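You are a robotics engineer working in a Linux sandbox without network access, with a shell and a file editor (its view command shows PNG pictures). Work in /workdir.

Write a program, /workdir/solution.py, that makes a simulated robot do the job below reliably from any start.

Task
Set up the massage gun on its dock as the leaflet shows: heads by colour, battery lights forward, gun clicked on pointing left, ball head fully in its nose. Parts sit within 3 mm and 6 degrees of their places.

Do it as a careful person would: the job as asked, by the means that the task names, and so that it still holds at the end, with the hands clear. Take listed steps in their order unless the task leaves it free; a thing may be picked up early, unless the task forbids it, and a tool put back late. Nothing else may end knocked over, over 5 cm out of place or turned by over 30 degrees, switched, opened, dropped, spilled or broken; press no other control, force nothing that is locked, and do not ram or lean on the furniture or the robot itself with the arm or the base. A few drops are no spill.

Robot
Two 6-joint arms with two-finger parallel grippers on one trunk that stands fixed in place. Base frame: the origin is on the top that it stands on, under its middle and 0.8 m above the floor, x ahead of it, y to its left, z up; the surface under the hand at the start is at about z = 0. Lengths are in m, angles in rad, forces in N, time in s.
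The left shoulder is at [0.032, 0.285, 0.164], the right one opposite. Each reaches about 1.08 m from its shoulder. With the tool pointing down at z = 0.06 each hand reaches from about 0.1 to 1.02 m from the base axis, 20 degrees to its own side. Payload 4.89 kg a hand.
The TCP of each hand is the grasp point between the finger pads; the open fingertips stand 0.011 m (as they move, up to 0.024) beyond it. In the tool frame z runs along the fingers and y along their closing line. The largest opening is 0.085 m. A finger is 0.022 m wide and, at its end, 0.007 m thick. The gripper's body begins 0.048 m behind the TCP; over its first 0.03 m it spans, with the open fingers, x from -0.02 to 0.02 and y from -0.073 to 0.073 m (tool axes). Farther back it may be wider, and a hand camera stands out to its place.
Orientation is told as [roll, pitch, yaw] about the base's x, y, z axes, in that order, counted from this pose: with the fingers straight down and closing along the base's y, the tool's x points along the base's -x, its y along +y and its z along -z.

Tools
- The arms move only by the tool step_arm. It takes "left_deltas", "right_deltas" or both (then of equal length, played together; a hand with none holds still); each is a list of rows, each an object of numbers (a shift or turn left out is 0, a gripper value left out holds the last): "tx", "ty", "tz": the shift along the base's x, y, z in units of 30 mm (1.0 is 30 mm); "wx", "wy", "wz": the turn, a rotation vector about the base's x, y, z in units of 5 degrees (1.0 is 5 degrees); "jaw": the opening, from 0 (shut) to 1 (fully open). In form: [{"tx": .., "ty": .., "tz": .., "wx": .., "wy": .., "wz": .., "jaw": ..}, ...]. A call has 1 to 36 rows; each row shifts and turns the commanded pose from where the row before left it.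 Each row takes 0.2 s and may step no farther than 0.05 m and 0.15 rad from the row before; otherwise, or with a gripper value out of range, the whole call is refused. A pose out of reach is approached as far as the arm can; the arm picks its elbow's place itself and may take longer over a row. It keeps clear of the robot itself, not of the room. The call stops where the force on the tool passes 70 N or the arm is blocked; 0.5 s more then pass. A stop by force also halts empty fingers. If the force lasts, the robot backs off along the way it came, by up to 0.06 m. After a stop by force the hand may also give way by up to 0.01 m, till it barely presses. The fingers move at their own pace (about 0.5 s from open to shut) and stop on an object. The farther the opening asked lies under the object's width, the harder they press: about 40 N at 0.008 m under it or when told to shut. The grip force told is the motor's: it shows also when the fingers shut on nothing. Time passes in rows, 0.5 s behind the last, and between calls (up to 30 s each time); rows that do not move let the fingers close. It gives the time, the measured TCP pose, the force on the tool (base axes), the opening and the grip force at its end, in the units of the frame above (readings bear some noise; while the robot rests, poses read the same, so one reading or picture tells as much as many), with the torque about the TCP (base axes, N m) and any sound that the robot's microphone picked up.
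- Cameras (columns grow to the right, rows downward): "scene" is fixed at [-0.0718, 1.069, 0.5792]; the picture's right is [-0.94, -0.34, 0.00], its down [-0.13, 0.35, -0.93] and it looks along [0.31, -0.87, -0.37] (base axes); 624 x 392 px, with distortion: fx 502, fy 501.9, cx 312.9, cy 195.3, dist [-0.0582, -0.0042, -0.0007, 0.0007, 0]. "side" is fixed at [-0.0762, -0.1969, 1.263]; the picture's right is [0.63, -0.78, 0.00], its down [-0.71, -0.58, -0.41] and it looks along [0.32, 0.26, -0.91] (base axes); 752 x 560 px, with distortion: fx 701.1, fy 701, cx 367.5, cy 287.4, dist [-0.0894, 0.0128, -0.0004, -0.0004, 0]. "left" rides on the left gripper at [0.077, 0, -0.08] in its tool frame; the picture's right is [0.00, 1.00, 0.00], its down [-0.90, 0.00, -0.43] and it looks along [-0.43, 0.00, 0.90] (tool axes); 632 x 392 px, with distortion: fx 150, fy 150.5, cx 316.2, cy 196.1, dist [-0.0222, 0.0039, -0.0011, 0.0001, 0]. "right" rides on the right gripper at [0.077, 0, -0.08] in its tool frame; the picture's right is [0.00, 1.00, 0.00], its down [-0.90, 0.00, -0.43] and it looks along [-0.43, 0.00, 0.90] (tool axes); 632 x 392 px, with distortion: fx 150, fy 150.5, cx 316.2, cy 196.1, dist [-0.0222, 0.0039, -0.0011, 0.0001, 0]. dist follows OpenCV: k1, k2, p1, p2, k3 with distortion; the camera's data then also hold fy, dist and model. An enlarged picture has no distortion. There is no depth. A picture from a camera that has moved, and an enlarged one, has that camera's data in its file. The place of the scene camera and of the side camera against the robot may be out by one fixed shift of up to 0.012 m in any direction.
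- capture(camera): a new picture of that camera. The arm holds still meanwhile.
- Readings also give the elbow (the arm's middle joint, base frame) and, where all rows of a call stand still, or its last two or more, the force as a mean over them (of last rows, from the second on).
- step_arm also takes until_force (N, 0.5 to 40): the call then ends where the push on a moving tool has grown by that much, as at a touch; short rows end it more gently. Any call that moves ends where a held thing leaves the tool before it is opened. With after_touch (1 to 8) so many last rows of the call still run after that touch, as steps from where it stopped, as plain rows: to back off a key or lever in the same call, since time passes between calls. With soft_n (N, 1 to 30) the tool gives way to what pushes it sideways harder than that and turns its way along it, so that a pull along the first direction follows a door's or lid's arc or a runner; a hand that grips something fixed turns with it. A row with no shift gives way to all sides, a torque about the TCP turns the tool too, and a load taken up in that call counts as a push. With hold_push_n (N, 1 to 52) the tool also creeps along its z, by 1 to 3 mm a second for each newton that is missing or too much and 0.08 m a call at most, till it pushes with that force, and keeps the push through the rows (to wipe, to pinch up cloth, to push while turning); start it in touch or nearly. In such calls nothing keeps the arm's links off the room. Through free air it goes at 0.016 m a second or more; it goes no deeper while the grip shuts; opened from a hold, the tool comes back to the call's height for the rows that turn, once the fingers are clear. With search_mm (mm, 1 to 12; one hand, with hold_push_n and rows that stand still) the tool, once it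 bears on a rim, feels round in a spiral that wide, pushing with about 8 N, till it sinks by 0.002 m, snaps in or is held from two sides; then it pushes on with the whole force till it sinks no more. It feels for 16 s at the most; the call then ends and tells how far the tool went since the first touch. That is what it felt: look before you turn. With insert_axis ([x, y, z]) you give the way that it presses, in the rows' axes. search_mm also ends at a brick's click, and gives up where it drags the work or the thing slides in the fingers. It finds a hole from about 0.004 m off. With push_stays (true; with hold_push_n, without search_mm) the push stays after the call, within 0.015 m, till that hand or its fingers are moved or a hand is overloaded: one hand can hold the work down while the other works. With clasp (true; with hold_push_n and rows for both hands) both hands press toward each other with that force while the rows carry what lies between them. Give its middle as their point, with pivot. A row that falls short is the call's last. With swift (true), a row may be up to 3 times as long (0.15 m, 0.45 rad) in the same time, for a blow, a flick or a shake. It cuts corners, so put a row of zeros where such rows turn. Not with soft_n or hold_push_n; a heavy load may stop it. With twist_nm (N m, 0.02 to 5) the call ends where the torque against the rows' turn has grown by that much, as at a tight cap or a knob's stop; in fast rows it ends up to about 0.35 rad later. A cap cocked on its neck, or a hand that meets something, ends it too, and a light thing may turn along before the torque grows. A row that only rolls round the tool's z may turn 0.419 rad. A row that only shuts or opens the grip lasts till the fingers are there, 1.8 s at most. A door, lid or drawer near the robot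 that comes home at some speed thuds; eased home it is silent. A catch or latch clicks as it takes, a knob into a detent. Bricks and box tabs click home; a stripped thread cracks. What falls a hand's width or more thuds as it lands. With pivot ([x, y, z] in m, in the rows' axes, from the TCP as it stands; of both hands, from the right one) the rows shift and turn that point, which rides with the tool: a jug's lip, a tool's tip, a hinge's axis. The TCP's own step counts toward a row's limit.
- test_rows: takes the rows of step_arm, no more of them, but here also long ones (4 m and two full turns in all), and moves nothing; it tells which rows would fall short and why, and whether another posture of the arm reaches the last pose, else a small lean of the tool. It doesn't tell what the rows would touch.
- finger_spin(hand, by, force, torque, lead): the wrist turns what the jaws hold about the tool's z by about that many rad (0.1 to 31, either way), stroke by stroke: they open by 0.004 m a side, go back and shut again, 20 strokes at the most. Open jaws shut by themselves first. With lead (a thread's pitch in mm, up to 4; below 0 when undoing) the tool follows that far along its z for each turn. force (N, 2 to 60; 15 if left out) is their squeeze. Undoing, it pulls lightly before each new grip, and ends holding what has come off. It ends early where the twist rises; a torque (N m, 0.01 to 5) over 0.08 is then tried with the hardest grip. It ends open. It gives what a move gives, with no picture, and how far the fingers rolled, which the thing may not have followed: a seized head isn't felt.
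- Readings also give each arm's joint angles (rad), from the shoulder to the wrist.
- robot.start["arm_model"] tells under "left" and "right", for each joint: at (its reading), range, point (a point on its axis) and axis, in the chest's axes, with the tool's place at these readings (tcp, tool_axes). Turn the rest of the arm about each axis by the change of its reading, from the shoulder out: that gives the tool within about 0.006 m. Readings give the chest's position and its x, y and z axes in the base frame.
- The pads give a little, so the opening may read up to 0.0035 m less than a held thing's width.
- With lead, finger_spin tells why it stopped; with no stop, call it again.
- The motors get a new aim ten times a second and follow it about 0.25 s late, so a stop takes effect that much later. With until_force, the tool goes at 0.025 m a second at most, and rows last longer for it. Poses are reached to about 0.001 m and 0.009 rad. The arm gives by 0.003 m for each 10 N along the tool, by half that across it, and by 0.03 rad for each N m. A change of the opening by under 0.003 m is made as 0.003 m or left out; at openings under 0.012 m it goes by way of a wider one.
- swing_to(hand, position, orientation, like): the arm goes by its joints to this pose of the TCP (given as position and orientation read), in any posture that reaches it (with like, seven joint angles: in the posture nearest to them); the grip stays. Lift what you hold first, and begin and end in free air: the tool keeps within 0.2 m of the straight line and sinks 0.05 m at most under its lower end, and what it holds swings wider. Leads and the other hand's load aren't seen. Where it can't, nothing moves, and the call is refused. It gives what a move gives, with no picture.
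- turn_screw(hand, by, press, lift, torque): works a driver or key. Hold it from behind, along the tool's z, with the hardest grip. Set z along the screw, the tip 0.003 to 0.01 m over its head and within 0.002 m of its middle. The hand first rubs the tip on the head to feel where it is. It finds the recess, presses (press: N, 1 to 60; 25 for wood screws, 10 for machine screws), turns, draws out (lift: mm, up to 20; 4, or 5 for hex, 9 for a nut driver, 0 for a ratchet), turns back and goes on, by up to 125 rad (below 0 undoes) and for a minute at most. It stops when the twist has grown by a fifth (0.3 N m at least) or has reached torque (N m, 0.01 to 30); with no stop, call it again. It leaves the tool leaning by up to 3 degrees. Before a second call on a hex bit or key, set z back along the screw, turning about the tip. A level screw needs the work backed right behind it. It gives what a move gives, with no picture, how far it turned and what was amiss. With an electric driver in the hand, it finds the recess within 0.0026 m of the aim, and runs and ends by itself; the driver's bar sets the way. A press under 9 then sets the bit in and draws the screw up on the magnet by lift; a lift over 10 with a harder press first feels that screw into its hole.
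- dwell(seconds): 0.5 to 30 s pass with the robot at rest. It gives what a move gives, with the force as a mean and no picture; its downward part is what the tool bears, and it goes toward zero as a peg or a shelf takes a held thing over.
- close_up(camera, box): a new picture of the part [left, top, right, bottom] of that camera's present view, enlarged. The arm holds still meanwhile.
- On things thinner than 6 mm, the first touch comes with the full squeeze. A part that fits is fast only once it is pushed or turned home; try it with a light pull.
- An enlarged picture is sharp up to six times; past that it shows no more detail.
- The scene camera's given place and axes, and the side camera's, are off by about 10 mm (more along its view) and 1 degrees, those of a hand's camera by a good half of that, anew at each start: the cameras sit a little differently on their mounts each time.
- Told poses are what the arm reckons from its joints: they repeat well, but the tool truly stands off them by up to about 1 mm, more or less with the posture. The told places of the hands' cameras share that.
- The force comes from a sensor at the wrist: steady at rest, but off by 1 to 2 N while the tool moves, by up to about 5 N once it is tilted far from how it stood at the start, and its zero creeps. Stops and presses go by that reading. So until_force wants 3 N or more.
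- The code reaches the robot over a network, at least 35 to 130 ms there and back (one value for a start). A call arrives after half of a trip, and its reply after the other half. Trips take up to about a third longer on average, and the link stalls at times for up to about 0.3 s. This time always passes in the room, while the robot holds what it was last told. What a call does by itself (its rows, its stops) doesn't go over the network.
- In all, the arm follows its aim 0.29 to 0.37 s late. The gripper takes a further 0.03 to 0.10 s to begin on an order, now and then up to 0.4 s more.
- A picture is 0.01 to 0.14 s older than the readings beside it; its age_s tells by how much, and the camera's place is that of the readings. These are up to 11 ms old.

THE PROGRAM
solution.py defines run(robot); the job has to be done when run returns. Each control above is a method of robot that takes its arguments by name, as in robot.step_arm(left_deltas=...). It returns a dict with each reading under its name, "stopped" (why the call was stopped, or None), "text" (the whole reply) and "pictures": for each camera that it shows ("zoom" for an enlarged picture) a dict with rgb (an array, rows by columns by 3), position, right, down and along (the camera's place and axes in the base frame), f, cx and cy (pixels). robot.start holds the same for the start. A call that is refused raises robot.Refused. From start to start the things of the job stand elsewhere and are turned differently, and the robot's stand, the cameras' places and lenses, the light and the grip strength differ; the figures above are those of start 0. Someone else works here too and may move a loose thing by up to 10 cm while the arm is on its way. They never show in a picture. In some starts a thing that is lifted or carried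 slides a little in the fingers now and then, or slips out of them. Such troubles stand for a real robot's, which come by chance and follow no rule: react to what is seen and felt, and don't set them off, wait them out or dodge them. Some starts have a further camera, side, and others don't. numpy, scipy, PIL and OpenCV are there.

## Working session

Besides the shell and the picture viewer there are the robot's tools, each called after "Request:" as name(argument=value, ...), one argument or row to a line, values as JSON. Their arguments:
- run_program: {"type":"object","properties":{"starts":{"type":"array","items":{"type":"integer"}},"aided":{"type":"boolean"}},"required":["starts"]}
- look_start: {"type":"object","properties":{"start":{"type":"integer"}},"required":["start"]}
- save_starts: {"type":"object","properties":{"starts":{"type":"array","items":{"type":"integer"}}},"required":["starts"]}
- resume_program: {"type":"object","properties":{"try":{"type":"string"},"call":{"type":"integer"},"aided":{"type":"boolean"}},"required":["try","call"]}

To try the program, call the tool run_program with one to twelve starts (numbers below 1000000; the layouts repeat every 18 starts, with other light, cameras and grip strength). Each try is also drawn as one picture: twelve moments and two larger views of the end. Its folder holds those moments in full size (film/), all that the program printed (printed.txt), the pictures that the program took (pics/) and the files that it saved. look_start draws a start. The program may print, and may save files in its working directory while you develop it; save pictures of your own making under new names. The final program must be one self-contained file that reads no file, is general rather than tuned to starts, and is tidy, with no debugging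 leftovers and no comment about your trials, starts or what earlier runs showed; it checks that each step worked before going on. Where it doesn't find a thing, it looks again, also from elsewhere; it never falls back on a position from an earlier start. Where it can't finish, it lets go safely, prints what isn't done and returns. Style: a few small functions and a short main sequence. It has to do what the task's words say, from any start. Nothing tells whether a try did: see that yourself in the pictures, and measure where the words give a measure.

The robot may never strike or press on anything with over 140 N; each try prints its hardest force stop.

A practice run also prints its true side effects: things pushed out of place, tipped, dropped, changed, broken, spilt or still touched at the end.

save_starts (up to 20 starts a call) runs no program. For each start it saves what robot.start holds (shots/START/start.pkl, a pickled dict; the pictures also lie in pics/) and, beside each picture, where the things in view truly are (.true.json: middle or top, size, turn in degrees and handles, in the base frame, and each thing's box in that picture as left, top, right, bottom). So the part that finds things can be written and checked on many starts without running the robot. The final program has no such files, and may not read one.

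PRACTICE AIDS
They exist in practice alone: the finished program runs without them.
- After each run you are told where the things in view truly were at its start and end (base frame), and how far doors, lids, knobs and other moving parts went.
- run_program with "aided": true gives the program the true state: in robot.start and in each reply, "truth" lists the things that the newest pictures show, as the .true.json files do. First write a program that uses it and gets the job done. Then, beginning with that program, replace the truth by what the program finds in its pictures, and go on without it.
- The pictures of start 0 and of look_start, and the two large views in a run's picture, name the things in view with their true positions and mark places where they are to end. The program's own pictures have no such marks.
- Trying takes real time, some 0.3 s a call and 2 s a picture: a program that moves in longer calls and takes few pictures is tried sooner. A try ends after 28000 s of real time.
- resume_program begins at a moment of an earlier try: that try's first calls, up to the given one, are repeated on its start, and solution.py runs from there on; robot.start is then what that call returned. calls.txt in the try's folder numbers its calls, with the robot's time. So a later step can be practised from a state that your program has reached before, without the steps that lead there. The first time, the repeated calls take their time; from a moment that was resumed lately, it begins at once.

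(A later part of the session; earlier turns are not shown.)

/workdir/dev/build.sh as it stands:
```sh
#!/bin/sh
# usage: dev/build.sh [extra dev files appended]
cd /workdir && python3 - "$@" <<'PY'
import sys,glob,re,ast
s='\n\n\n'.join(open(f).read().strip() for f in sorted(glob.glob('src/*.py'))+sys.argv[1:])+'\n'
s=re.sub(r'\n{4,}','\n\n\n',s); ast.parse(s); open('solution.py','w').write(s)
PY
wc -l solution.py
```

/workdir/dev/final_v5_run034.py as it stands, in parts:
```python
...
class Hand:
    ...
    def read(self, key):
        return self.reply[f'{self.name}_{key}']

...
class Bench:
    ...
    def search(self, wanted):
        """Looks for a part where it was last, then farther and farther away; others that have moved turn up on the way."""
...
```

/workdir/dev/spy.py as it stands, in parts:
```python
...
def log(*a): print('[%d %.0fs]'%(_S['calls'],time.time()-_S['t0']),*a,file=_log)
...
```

Request:
run_program(
  starts=[480,481,482,483,486,487],
  aided=true,
)

```text
start 480: the program ran to its end; ended at 778 s after 421 calls; force stops 0; side effects: none; picture: runs/037_start480/film.png
truly, at the start (base frame, m): flat massage head middle [0.395, -0.178, 0.037], turned -90.0 degrees; bullet massage head middle [0.395, -0.012, 0.047], turned -90.0 degrees; fork massage head middle [0.361, -0.296, 0.043], turned -109.0 degrees; wedge massage head middle [0.395, -0.068, 0.046], turned -90.0 degrees; cushion massage head middle [0.395, -0.233, 0.041], turned -90.0 degrees; spiked massage head middle [0.395, -0.123, 0.041], turned -90.0 degrees; battery pack middle [0.452, 0.105, 0.059], turned 99.0 degrees; ball massage head middle [0.25, 0.081, 0.029], turned -90.0 degrees; massage gun middle [0.257, -0.369, 0.032], turned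 -177.0 degrees; massage gun leaflet middle [0.568, -0.15, 0.133], turned -90.0 degrees; mat spray trigger middle [0.41, -0.519, 0.18], turned to -0.0 degrees (shut 0.0, open 20.0); foam roller middle [0.58, -0.56, 0.165], turned 0.0 degrees; mat spray middle [0.44, -0.515, 0.112], turned 8.0 degrees; massage ball middle [0.532, -0.708, 0.038], turned 0.0 degrees; stretch strap middle [0.381, -0.699, 0.019], its own corners [[0.218, -0.665, 0.002], [0.411, -0.72, 0.001], [0.411, -0.72, 0.041], [0.218, -0.625, 0.002]], 21% lying open; massage ball middle [0.532, -0.772, 0.038], turned 0.0 degrees
truly, at the end (base frame, m): flat massage head middle [0.294, -0.138, 0.049], turned -103.0 degrees; bullet massage head middle [0.294, -0.195, 0.059], turned -92.0 degrees; fork massage head middle [0.294, -0.252, 0.059], turned -90.0 degrees; wedge massage head middle [0.236, -0.138, 0.058], turned -90.0 degrees; cushion massage head middle [0.235, -0.195, 0.053], turned -56.0 degrees; spiked massage head middle [0.236, -0.252, 0.053], turned -162.0 degrees; battery pack middle [0.265, -0.062, 0.065], turned -90.0 degrees; ball massage head middle [0.264, 0.029, 0.16], turned 63.0 degrees; massage gun middle [0.265, -0.05, 0.141], turned -90.0 degrees; mat spray trigger middle [0.41, -0.519, 0.18], turned to -0.0 degrees (shut 0.0, open 20.0); foam roller middle [0.58, -0.56, 0.165], turned 0.0 degrees; mat spray middle [0.44, -0.515, 0.112], turned 8.0 degrees; massage ball middle [0.532, -0.708, 0.038], turned 0.0 degrees; stretch strap middle [0.381, -0.699, 0.019], its own corners [[0.218, -0.665, 0.002], [0.411, -0.72, 0.001], [0.411, -0.72, 0.041], [0.218, -0.625, 0.002]], 21% lying open; massage ball middle [0.532, -0.772, 0.038], turned 0.0 degrees; massage ball middle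 [0.587, -0.74, 0.038], turned 0.0 degrees
truly, parts that move: mat spray trigger turns from 0 (shut) to 20 (open) degrees: -0 at the start, -0 to -0 on the way, -0 at the end; add key slides from 0 (shut) to 2 (open) mm: -0 at the start, -0 to -0 on the way, -0 at the end; middle bench drawer slides from 0 (shut) to 360 (open) mm: 0 at the start, 0 to 0 on the way, 0 at the end; start key slides from 0 (shut) to 2 (open) mm: -0 at the start, -0 to -0 on the way, -0 at the end; clear key slides from 0 (shut) to 2 (open) mm: -0 at the start, -0 to -0 on the way, -0 at the end
The massage gun is set up.

start 481: the program ran to its end; ended at 827 s after 455 calls; force stops 0; side effects: none; picture: runs/037_start481/film.png
truly, at the start (base frame, m): flat massage head middle [0.395, -0.028, 0.037], turned -90.0 degrees; bullet massage head middle [0.439, 0.139, 0.043], turned 105.0 degrees; fork massage head middle [0.395, -0.138, 0.047], turned -90.0 degrees; wedge massage head middle [0.395, 0.082, 0.046], turned -90.0 degrees; cushion massage head middle [0.395, -0.083, 0.041], turned -90.0 degrees; spiked massage head middle [0.427, 0.029, 0.037], turned 107.0 degrees; battery pack middle [0.314, 0.179, 0.059], turned -125.0 degrees; ball massage head middle [0.25, 0.231, 0.029], turned -90.0 degrees; massage gun middle [0.349, -0.238, 0.032], turned -121.0 degrees; mat spray trigger middle [0.41, -0.369, 0.18], turned to -0.0 degrees (shut 0.0, open 20.0); foam roller middle [0.58, -0.41, 0.165], turned 0.0 degrees; mat spray middle [0.44, -0.365, 0.112], turned 8.0 degrees; massage gun leaflet middle [0.568, 0.0, 0.133], turned -90.0 degrees; sponge middle [0.325, -0.375, 0.016]; add key middle [0.231, -0.355, 0.059], slid to -0.0 (shut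 0.0, open 0.002); start key middle [0.231, -0.395, 0.059], slid to -0.0 (shut 0.0, open 0.002)
truly, at the end (base frame, m): flat massage head middle [0.294, 0.012, 0.049], turned -99.0 degrees; bullet massage head middle [0.294, -0.045, 0.059], turned 150.0 degrees; fork massage head middle [0.294, -0.102, 0.059], turned -90.0 degrees; wedge massage head middle [0.236, 0.012, 0.058], turned -90.0 degrees; cushion massage head middle [0.236, -0.045, 0.053], turned -77.0 degrees; spiked massage head middle [0.236, -0.102, 0.053], turned 126.0 degrees; battery pack middle [0.266, 0.088, 0.065], turned -89.0 degrees; ball massage head middle [0.265, 0.178, 0.16], turned 96.0 degrees; massage gun middle [0.266, 0.1, 0.141], turned -90.0 degrees; foam roller middle [0.58, -0.41, 0.165], turned 0.0 degrees; mat spray trigger middle [0.41, -0.369, 0.18], turned to -0.0 degrees (shut 0.0, open 20.0); massage ball middle [0.532, -0.622, 0.038], turned 0.0 degrees; massage ball middle [0.532, -0.558, 0.038], turned 0.0 degrees; massage ball middle [0.587, -0.59, 0.038], turned 0.0 degrees; ball bowl middle [0.55, -0.59, 0.028], turned 0.0 degrees; stretch strap middle [0.381, -0.549, 0.019], its own corners [[0.218, -0.515, 0.002], [0.411, -0.57, 0.001], [0.411, -0.57, 0.041], [0.218, -0.475, 0.002]], 21% lying open
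truly, parts that move: mat spray trigger turns from 0 (shut) to 20 (open) degrees: -0 at the start, -0 to -0 on the way, -0 at the end; add key slides from 0 (shut) to 2 (open) mm: -0 at the start, -0 to -0 on the way, -0 at the end; start key slides from 0 (shut) to 2 (open) mm: -0 at the start, -0 to -0 on the way, -0 at the end; clear key slides from 0 (shut) to 2 (open) mm: -0 at the start, -0 to -0 on the way, -0 at the end
The massage gun is set up.

start 482: the program ran to its end; ended at 917 s after 510 calls; force stops 0; side effects: none; picture: runs/037_start482/film.png
truly, at the start (base frame, m): flat massage head middle [0.395, 0.022, 0.037], turned -90.0 degrees; bullet massage head middle [0.433, 0.172, 0.043], turned 172.0 degrees; fork massage head middle [0.395, -0.088, 0.047], turned -90.0 degrees; wedge massage head middle [0.395, 0.132, 0.046], turned -90.0 degrees; cushion massage head middle [0.395, -0.033, 0.041], turned -90.0 degrees; spiked massage head middle [0.395, 0.077, 0.041], turned -90.0 degrees; battery pack middle [0.316, 0.257, 0.059], turned 121.0 degrees; ball massage head middle [0.25, 0.281, 0.029], turned -90.0 degrees; massage gun middle [0.278, -0.182, 0.053], turned 0.0 degrees; mat spray trigger middle [0.41, -0.319, 0.18], turned to -0.0 degrees (shut 0.0, open 20.0); foam roller middle [0.58, -0.36, 0.165], turned 0.0 degrees; massage gun leaflet middle [0.568, 0.05, 0.133], turned -90.0 degrees; mat spray middle [0.44, -0.315, 0.112], turned 8.0 degrees; massage gun work board middle [0.32, 0.05, 0.016], turned -90.0 degrees; sponge middle [0.325, -0.325, 0.016]; add key middle [0.231, -0.305, 0.059], slid to -0.0 (shut 0.0, open 0.002)
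truly, at the end (base frame, m): flat massage head middle [0.294, 0.062, 0.049], turned -92.0 degrees; bullet massage head middle [0.294, 0.004, 0.059], turned 122.0 degrees; fork massage head middle [0.294, -0.052, 0.059], turned -90.0 degrees; wedge massage head middle [0.236, 0.062, 0.058], turned -90.0 degrees; cushion massage head middle [0.236, 0.005, 0.053], turned -98.0 degrees; spiked massage head middle [0.236, -0.052, 0.053], turned -90.0 degrees; battery pack middle [0.265, 0.137, 0.065], turned -90.0 degrees; ball massage head middle [0.264, 0.228, 0.159], turned 132.0 degrees; massage gun middle [0.265, 0.149, 0.141], turned -90.0 degrees; massage ball middle [0.532, -0.572, 0.038], turned 0.0 degrees; foam roller middle [0.58, -0.36, 0.165], turned 0.0 degrees; mat spray trigger middle [0.41, -0.319, 0.18], turned to -0.0 degrees (shut 0.0, open 20.0); massage ball middle [0.532, -0.508, 0.038], turned 0.0 degrees; massage ball middle [0.587, -0.54, 0.038], turned 0.0 degrees; ball bowl middle [0.55, -0.54, 0.028], turned 0.0 degrees; yoga block middle [0.572, 0.488, 0.038], turned 84.0 degrees
truly, parts that move: mat spray trigger turns from 0 (shut) to 20 (open) degrees: -0 at the start, -0 to -0 on the way, -0 at the end; add key slides from 0 (shut) to 2 (open) mm: -0 at the start, -0 to -0 on the way, -0 at the end; start key slides from 0 (shut) to 2 (open) mm: -0 at the start, -0 to -0 on the way, -0 at the end; clear key slides from 0 (shut) to 2 (open) mm: -0 at the start, -0 to -0 on the way, -0 at the end
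bullet head: the right hand was stopped: stopped in row 2 (right hand): the held thing left the tool; the commanded pose is now the measured one
battery: the left hand was stopped: stopped in row 3 (left hand): the held thing left the tool; the commanded pose is now the measured one
The massage gun is set up.

start 483: the program ran to its end; ended at 870 s after 478 calls; force stops 0; side effects: none; picture: runs/037_start483/film.png
truly, at the start (base frame, m): flat massage head middle [0.395, -0.078, 0.037], turned -90.0 degrees; bullet massage head middle [0.431, 0.085, 0.043], turned -75.0 degrees; fork massage head middle [0.395, -0.188, 0.047], turned -90.0 degrees; wedge massage head middle [0.453, 0.039, 0.033], turned -12.0 degrees; cushion massage head middle [0.438, -0.132, 0.037], turned -8.0 degrees; spiked massage head middle [0.395, -0.023, 0.041], turned -90.0 degrees; battery pack middle [0.402, 0.211, 0.059], turned -18.0 degrees; ball massage head middle [0.25, 0.181, 0.029], turned -94.0 degrees; massage gun middle [0.278, -0.282, 0.053], turned 0.0 degrees; mat spray trigger middle [0.41, -0.419, 0.18], turned to -0.0 degrees (shut 0.0, open 20.0); foam roller middle [0.58, -0.46, 0.165], turned 0.0 degrees; mat spray middle [0.44, -0.415, 0.112], turned 8.0 degrees; massage gun leaflet middle [0.568, -0.05, 0.133], turned -90.0 degrees; sponge middle [0.325, -0.425, 0.016]; add key middle [0.231, -0.405, 0.059], slid to -0.0 (shut 0.0, open 0.002); yoga block middle [0.572, 0.388, 0.038], turned 84.0 degrees
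truly, at the end (base frame, m): flat massage head middle [0.294, -0.038, 0.049], turned -89.0 degrees; bullet massage head middle [0.294, -0.095, 0.059], turned -81.0 degrees; fork massage head middle [0.294, -0.152, 0.059], turned -90.0 degrees; wedge massage head middle [0.236, -0.038, 0.058], turned -88.0 degrees; cushion massage head middle [0.236, -0.095, 0.053], turned 36.0 degrees; spiked massage head middle [0.236, -0.151, 0.053], turned -89.0 degrees; battery pack middle [0.265, 0.038, 0.065], turned -90.0 degrees; ball massage head middle [0.267, 0.129, 0.159], turned 112.0 degrees; massage gun middle [0.266, 0.05, 0.141], turned -91.0 degrees; mat spray trigger middle [0.41, -0.419, 0.18], turned to -0.0 degrees (shut 0.0, open 20.0); foam roller middle [0.58, -0.46, 0.165], turned 0.0 degrees; massage ball middle [0.532, -0.608, 0.038], turned 0.0 degrees; massage ball middle [0.532, -0.672, 0.038], turned 0.0 degrees; mat spray middle [0.44, -0.415, 0.112], turned 8.0 degrees; massage ball middle [0.587, -0.64, 0.038], turned 0.0 degrees; ball bowl middle [0.55, -0.64, 0.028], turned 0.0 degrees
truly, parts that move: mat spray trigger turns from 0 (shut) to 20 (open) degrees: -0 at the start, -0 to -0 on the way, -0 at the end; add key slides from 0 (shut) to 2 (open) mm: -0 at the start, -0 to -0 on the way, -0 at the end; start key slides from 0 (shut) to 2 (open) mm: -0 at the start, -0 to -0 on the way, -0 at the end; clear key slides from 0 (shut) to 2 (open) mm: -0 at the start, -0 to -0 on the way, -0 at the end
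bullet head: the bullet head would not go in
wedge head: the wedge head is not where it was
battery: the left hand was stopped: stopped in row 12 (left hand): the held thing left the tool; the commanded pose is now the measured one
The massage gun is set up.

start 486: the program ran to its end; ended at 874 s after 494 calls; force stops 0; side effects: none; picture: runs/037_start486/film.png
truly, at the start (base frame, m): flat massage head middle [0.395, 0.022, 0.037], turned -90.0 degrees; bullet massage head middle [0.395, 0.188, 0.047], turned -90.0 degrees; fork massage head middle [0.395, -0.088, 0.047], turned -90.0 degrees; wedge massage head middle [0.395, 0.132, 0.046], turned -90.0 degrees; cushion massage head middle [0.395, -0.033, 0.041], turned -90.0 degrees; spiked massage head middle [0.395, 0.077, 0.041], turned -90.0 degrees; battery pack middle [0.34, 0.255, 0.059], turned 38.0 degrees; ball massage head middle [0.25, 0.281, 0.029], turned -90.0 degrees; massage gun middle [0.278, -0.182, 0.053], turned 0.0 degrees; mat spray trigger middle [0.41, -0.319, 0.18], turned to -0.0 degrees (shut 0.0, open 20.0); foam roller middle [0.58, -0.36, 0.165], turned 0.0 degrees; mat spray middle [0.44, -0.315, 0.112], turned 8.0 degrees; massage gun leaflet middle [0.568, 0.05, 0.133], turned -90.0 degrees; sponge middle [0.325, -0.325, 0.016]; yoga block middle [0.572, 0.488, 0.038], turned 84.0 degrees; add key middle [0.231, -0.305, 0.059], slid to -0.0 (shut 0.0, open 0.002)
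truly, at the end (base frame, m): flat massage head middle [0.295, 0.062, 0.049], turned -90.0 degrees; bullet massage head middle [0.294, 0.005, 0.059], turned -124.0 degrees; fork massage head middle [0.294, -0.052, 0.059], turned -90.0 degrees; wedge massage head middle [0.236, 0.063, 0.058], turned -91.0 degrees; cushion massage head middle [0.236, 0.005, 0.053], turned -78.0 degrees; spiked massage head middle [0.236, -0.052, 0.053], turned -90.0 degrees; battery pack middle [0.266, 0.138, 0.065], turned -90.0 degrees; ball massage head middle [0.265, 0.229, 0.159], turned 118.0 degrees; massage gun middle [0.266, 0.15, 0.141], turned -90.0 degrees; massage ball middle [0.532, -0.572, 0.038], turned 0.0 degrees; foam roller middle [0.58, -0.36, 0.165], turned 0.0 degrees; mat spray trigger middle [0.41, -0.319, 0.18], turned to -0.0 degrees (shut 0.0, open 20.0); massage ball middle [0.532, -0.508, 0.038], turned 0.0 degrees; massage ball middle [0.587, -0.54, 0.038], turned 0.0 degrees; ball bowl middle [0.55, -0.54, 0.028], turned 0.0 degrees; yoga block middle [0.572, 0.488, 0.038], turned 84.0 degrees
truly, parts that move: mat spray trigger turns from 0 (shut) to 20 (open) degrees: -0 at the start, -0 to -0 on the way, -0 at the end; add key slides from 0 (shut) to 2 (open) mm: -0 at the start, -0 to -0 on the way, -0 at the end; start key slides from 0 (shut) to 2 (open) mm: -0 at the start, -0 to -0 on the way, -0 at the end; clear key slides from 0 (shut) to 2 (open) mm: -0 at the start, -0 to -0 on the way, -0 at the end
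gun: the gun has slid too far in the fingers
The massage gun is set up.

start 487: the program ran to its end; ended at 839 s after 503 calls; force stops 0; side effects: none; picture: runs/037_start487/film.png
truly, at the start (base frame, m): flat massage head middle [0.395, 0.022, 0.037], turned -90.0 degrees; bullet massage head middle [0.432, 0.209, 0.043], turned -46.0 degrees; fork massage head middle [0.427, -0.118, 0.043], turned 75.0 degrees; wedge massage head middle [0.43, 0.134, 0.042], turned 117.0 degrees; cushion massage head middle [0.395, -0.033, 0.041], turned -90.0 degrees; spiked massage head middle [0.395, 0.077, 0.041], turned -90.0 degrees; battery pack middle [0.362, 0.258, 0.059], turned 59.0 degrees; ball massage head middle [0.25, 0.281, 0.029], turned -90.0 degrees; massage gun middle [0.278, -0.182, 0.053], turned 0.0 degrees; mat spray trigger middle [0.41, -0.319, 0.18], turned to -0.0 degrees (shut 0.0, open 20.0); foam roller middle [0.58, -0.36, 0.165], turned 0.0 degrees; massage gun leaflet middle [0.568, 0.05, 0.133], turned -90.0 degrees; mat spray middle [0.44, -0.315, 0.112], turned 8.0 degrees; yoga block middle [0.572, 0.488, 0.038], turned 84.0 degrees; massage gun work board middle [0.32, 0.05, 0.016], turned -90.0 degrees; sponge middle [0.325, -0.325, 0.016]
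truly, at the end (base frame, m): flat massage head middle [0.294, 0.063, 0.049], turned -91.0 degrees; bullet massage head middle [0.294, 0.005, 0.059], turned -13.0 degrees; fork massage head middle [0.294, -0.051, 0.059], turned 90.0 degrees; wedge massage head middle [0.236, 0.062, 0.058], turned 90.0 degrees; cushion massage head middle [0.236, 0.005, 0.053], turned -76.0 degrees; spiked massage head middle [0.236, -0.051, 0.053], turned -90.0 degrees; battery pack middle [0.265, 0.138, 0.065], turned -90.0 degrees; ball massage head middle [0.265, 0.229, 0.159], turned 145.0 degrees; massage gun middle [0.265, 0.15, 0.141], turned -90.0 degrees; massage ball middle [0.532, -0.572, 0.038], turned 0.0 degrees; foam roller middle [0.58, -0.36, 0.165], turned 0.0 degrees; mat spray trigger middle [0.41, -0.319, 0.18], turned to -0.0 degrees (shut 0.0, open 20.0); massage ball middle [0.532, -0.508, 0.038], turned 0.0 degrees; massage ball middle [0.587, -0.54, 0.038], turned 0.0 degrees; ball bowl middle [0.55, -0.54, 0.028], turned 0.0 degrees; yoga block middle [0.572, 0.488, 0.038], turned 84.0 degrees
truly, parts that move: mat spray trigger turns from 0 (shut) to 20 (open) degrees: -0 at the start, -0 to -0 on the way, -0 at the end; add key slides from 0 (shut) to 2 (open) mm: -0 at the start, -0 to -0 on the way, -0 at the end; start key slides from 0 (shut) to 2 (open) mm: -0 at the start, -0 to -0 on the way, -0 at the end; clear key slides from 0 (shut) to 2 (open) mm: -0 at the start, -0 to -0 on the way, -0 at the end
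The massage gun is set up.
```

```bash
cd /workdir && python3 - <<'E'
import glob,re
for f in sorted(glob.glob('/workdir/runs/037*/log.txt')):
    L=open(f).read().split('\n'); print(f.split('/')[3])
    for i,l in enumerate(L):
        if '== MOVE' in l:
            blk=[]
            for m in L[i+1:]:
                if '==' in m: break
                blk.append(m)
            b=[m.split('BIAS')[1] for m in blk if 'BIAS' in m]; t=[m.split('TROUBLE in')[1][:70] for m in blk if 'TROUBLE' in m]
            if b or t: print('  ',l.split('MOVE ')[1][:44],b,[round(float(re.search(r'short ([\d.]+)',m).group(1))) for m in blk if 'feel short' in m][1:],t,[m.split('inspected')[1].split('|')[0][-42:] for m in blk if 'inspected' in m][:1])
E
```

```text
037_start480
   flat head right cost 1.1 w 34 lean 0/0 from  [' shift 2.7 at 120'] [20, 19, 19, 19, 21, 3] [] ['eated [-0.0, 0.4, -0.7] tilt 0.0 yaw -1.4 ']
   cushion head right cost 1.1 w 34 lean 0/0 fr [' shift 3.9 at 292'] [21, 21, 21, 21, 21, 21, 21, 21, 21, 3] [] ['ated [-0.6, -0.4, -0.9] tilt 0.0 yaw -2.8 ']
   wedge head right cost 3.1 w 32 lean 0/0 from [' shift 2.9 at 86'] [22, 22, 22, 22, 22, 5] [] ['seated [-0.1, 0.0, -1.2] tilt 0.0 yaw 0.6 ']
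   battery right cost 1.1 w 36 lean 0/0 from [0 [' shift 2.5 at 331'] [30, 30, 32, 4] [] ['ated [-0.3, -0.5, -0.7] tilt 0.0 yaw -0.5 ']
   gun right cost 9.1 w 35 lean 26/60 from [0.3 [' roll 8'] [24, 24, 25, 9] [] ['seated [-1.0, -0.7, 0.9] tilt 0.0 yaw 0.3 ']
037_start481
   flat head right cost 1.1 w 34 lean 0/0 from  [' shift 2.7 at 120'] [21, 20, 19, 22, 22, 4] [] ['eated [-0.0, 0.9, -0.7] tilt 0.1 yaw -0.1 ']
   cushion head right cost 1.0 w 34 lean 0/0 fr [' shift 3.9 at 292'] [21, 21, 21, 21, 20, 21, 22, 22, 22, 4] [] ['seated [-0.3, 0.0, -0.9] tilt 0.1 yaw 0.9 ']
   wedge head right cost 3.5 w 32 lean 0/0 from [' shift 2.9 at 86'] [22, 22, 22, 22, 22, 5] [] [' seated [0.0, 0.3, -1.0] tilt 0.0 yaw 0.3 ']
   battery right cost 1.3 w 36 lean 0/0 from [0 [' shift 2.5 at 331'] [32, 31, 32, 5] [] ['seated [0.1, -0.2, -1.0] tilt 0.0 yaw 0.6 ']
   gun right cost 8.5 w 35 lean 26/60 from [0.3 [' roll 8'] [24, 23, 23, 22, 23, 23, 24, 23, 24, 6] [] ['seated [0.7, -0.2, 1.0] tilt 0.0 yaw -0.3 ']
037_start482
   bullet head right cost 1.9 w 26 lean 0/0 fro [] [] [' pick : the right hand was stopped: stopped in row 2 (right hand): the'] []
   cushion head left cost 1.0 w 34 lean 0/0 fro [' shift 2.8 at 154'] [21, 22, 4] [] ['eated [-0.5, 0.0, -0.8] tilt 0.0 yaw -1.5 ']
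   wedge head left cost 3.3 w 32 lean 0/0 from  [' shift 4.3 at 117'] [22, 22, 22, 22, 22, 20, 23, 23, 21, 23, 22, 22, 22, 5] [] [' seated [0.2, 0.3, -0.7] tilt 0.0 yaw 0.5 ']
   battery left cost 1.1 w 36 lean 0/0 from [0. [] [] [' pick : the left hand was stopped: stopped in row 3 (left hand): the h'] []
   battery left cost 1.2 w 36 lean 0/0 from [0. [' shift 4.2 at 326'] [32, 32, 33, 31, 32, 33, 33, 33, 33, 30, 33, 5] [] [' seated [0.0, 0.1, -0.2] tilt 0.0 yaw 0.1 ']
   gun left cost 0.9 w 48 lean 0/0 from [0.277, [' roll -4'] [7] [] [' seated [0.5, 0.1, 1.3] tilt 0.0 yaw -0.2 ']
   ball head left cost 5.3 w 36 lean 21/21 from [' shift 3.7 at 199'] [15, 19, 17, 14, 18, 14, 18, 14, 17, 14, 0, 2] [] ['eated [-1.0, 0.4, -1.7] tilt 4.6 yaw -0.6 ']
037_start483
   bullet head right cost 2.2 w 26 lean 0/0 fro [' shift 4.0 at 172'] [22, 22, 20, 22, 22, 22, 21, 22, 21, 22, 20, 22, 22, 22, 4] [' put : the bullet head would not go in'] []
   wedge head left cost 11.3 w 23 lean 13/45 fr [] [] [' close_in : the wedge head is not where it was'] []
   battery left cost 1.0 w 36 lean 0/0 from [0. [] [] [' put : the left hand was stopped: stopped in row 12 (left hand): the h'] []
   battery left cost 1.4 w 36 lean 0/0 from [0. [' shift 3.6 at 140'] [31, 30, 31, 32, 32, 30, 32, 32, 5] [] [' seated [0.1, 0.7, -0.6] tilt 0.0 yaw 1.3 ']
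   gun right cost 2.0 w 48 lean 0/0 from [0.278 [' roll 4'] [23, 23, 25, 5] [] ['seated [-0.2, 0.0, 1.4] tilt 0.0 yaw -0.5 ']
037_start486
   cushion head right cost 1.0 w 34 lean 0/0 fr [' shift 3.0 at 358'] [20, 20, 21, 19, 21, 21, 21, 19, 21, 21, 21, 3] [] ['eated [0.1, -0.2, -0.8] tilt 0.0 yaw -0.2 ']
   wedge head right cost 3.4 w 32 lean 0/0 from [' shift 4.0 at 171'] [22, 22, 21, 22, 23, 23, 22, 22, 20, 22, 4] [] [' seated [0.4, 0.6, -0.7] tilt 0.0 yaw 0.6 ']
   gun right cost 1.1 w 48 lean 0/0 from [0.278 [' roll 14'] [22, 22, 22, 22, 22, 22, 22, 22, 22, 18, 22, 22, 22, 22, 22, 22, 22, 22, 7] [' put : the gun has slid too far in the fingers', ' put : the gun would not go in'] []
037_start487
   spiked head right cost 1.0 w 32 lean 0/0 fro [' shift 3.6 at 285'] [22, 22, 22, 22, 20, 22, 21, 22, 21, 19, 22, 22, 4] [] ['seated [-0.5, 0.4, -0.8] tilt 0.0 yaw 0.5 ']
   wedge head right cost 3.3 w 32 lean 0/0 from [' shift 4.1 at 152'] [22, 22, 21, 22, 22, 22, 23, 22, 4] [] [' seated [0.1, 0.6, -0.7] tilt 0.0 yaw 0.8 ']
   battery right cost 1.0 w 36 lean 0/0 from [0 [' shift 3.8 at 90'] [32, 32, 32, 32, 32, 30, 31, 30, 30, 32, 32, 32, 32, 4] [] ['seated [-0.6, 0.0, -0.8] tilt 0.0 yaw 0.8 ']
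   gun right cost 1.1 w 48 lean 0/0 from [0.277 [' roll -8'] [24, 24, 23, 25, 24, 24, 24, 24, 6] [] ['seated [-0.5, -0.1, 1.1] tilt 0.0 yaw 0.2 ']
   ball head left cost 5.3 w 36 lean 21/21 from [' shift 3.4 at 343'] [2, 1] [] ['eated [-0.7, 0.5, -1.7] tilt 4.5 yaw -1.7 ']
```

```bash
cd /workdir && dev/build.sh && cp solution.py dev/final_v6.py; grep -nE "open\(|pickle|truth|spy|BIAS|TODO|import " solution.py; echo; grep -n "#" solution.py | grep -v -- "-----"; awk 'length>130' solution.py | wc -l; python3 - <<'E'
import ast,re,collections
s=open('/workdir/solution.py').read(); t=ast.parse(s)
names=[n.name for n in ast.walk(t) if isinstance(n,(ast.FunctionDef,ast.ClassDef))]+[x.id for n in t.body if isinstance(n,ast.Assign) for y in n.targets for x in ast.walk(y) if isinstance(x,ast.Name)]
print('unused:',[n for n in names if len(re.findall(r'\b'+n+r'\b',s))<2])
print('longest:',sorted(((n.end_lineno-n.lineno+1,n.name) for n in ast.walk(t) if isinstance(n,ast.FunctionDef)),reverse=True)[:6])
E
sed -n '/^RINGS/,/^HOVER/p;/^def set_down/,/^def is_done/p' solution.py
```

```text
1401 solution.py
7:import collections
8:import contextlib
9:import functools
10:import itertools
12:import cv2
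13:import numpy as np
14:from scipy import ndimage
15:from scipy.spatial import ConvexHull
16:from scipy.spatial.transform import Rotation

220:BALL.alike = BALL.alike[:1]  # It hangs straightest in the nose when it stays the same way up.
223:# Round the board the bench is cluttered: the hands keep out of these spaces, given from the board's middle.
585:FOREHAND = 0.242  # From the middle of the wrist to the TCP.
586:OUTERMOST = 0.9  # At a greater bearing the low housing of the shoulder swings over the board.
708:SLACK = 17 * MM  # How far pushing fingertips go before they touch.
1161:# The gun can roll about its round barrel in the fingers, which the hand's camera does not show.
0
unused: ['run']
longest: [(27, 'calibrate'), (24, 'put'), (23, 'posture'), (20, 'shove'), (19, 'survey'), (19, 'find_board')]
RINGS = [(0, (0, 0)), (1.6, (0, 180, 90, 270)), (2.8, (45, 225, 315, 135)), (3.6, (0, 180, 90, 270))]
PECKS = pose([radius * MM * spin('z', turn)[:3, 0] for radius, turns in RINGS for turn in turns])
# The gun can roll about its round barrel in the fingers, which the hand's camera does not show.
GUN_PECKS = np.insert(PECKS, [2, 2, 6, 6], [about(BARREL, [0, 0, 0, roll, 0, 0]) for roll in (0.06, -0.06, 0.12, -0.12)], 0)
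HOVER = 12 * MM
def set_down(bench, part, move):
    """Frees the hand: the part goes back to its old place, or to a rest, or is lowered to where it touches."""
    hand, places = move.hand, rests(bench, part)
    places = places[effort(hand, places @ move.grasp, move.width, bench.obstacles()) < np.inf]
    for goal in [move.start, *places[:1]]:
        if len(hand.load) and holding(hand, move):
            with contextlib.suppress(Trouble):
                put(bench, part, move, goal)
    if len(hand.load):
        if holding(hand, move):
            hand.feel(shifted(hand.pose, -UP * (hand.pose[2, 3] - 0.035)), 4, 3 * MM)
        let_go(hand, move)
    bench.forget(part)


def is_done(bench, part):
```

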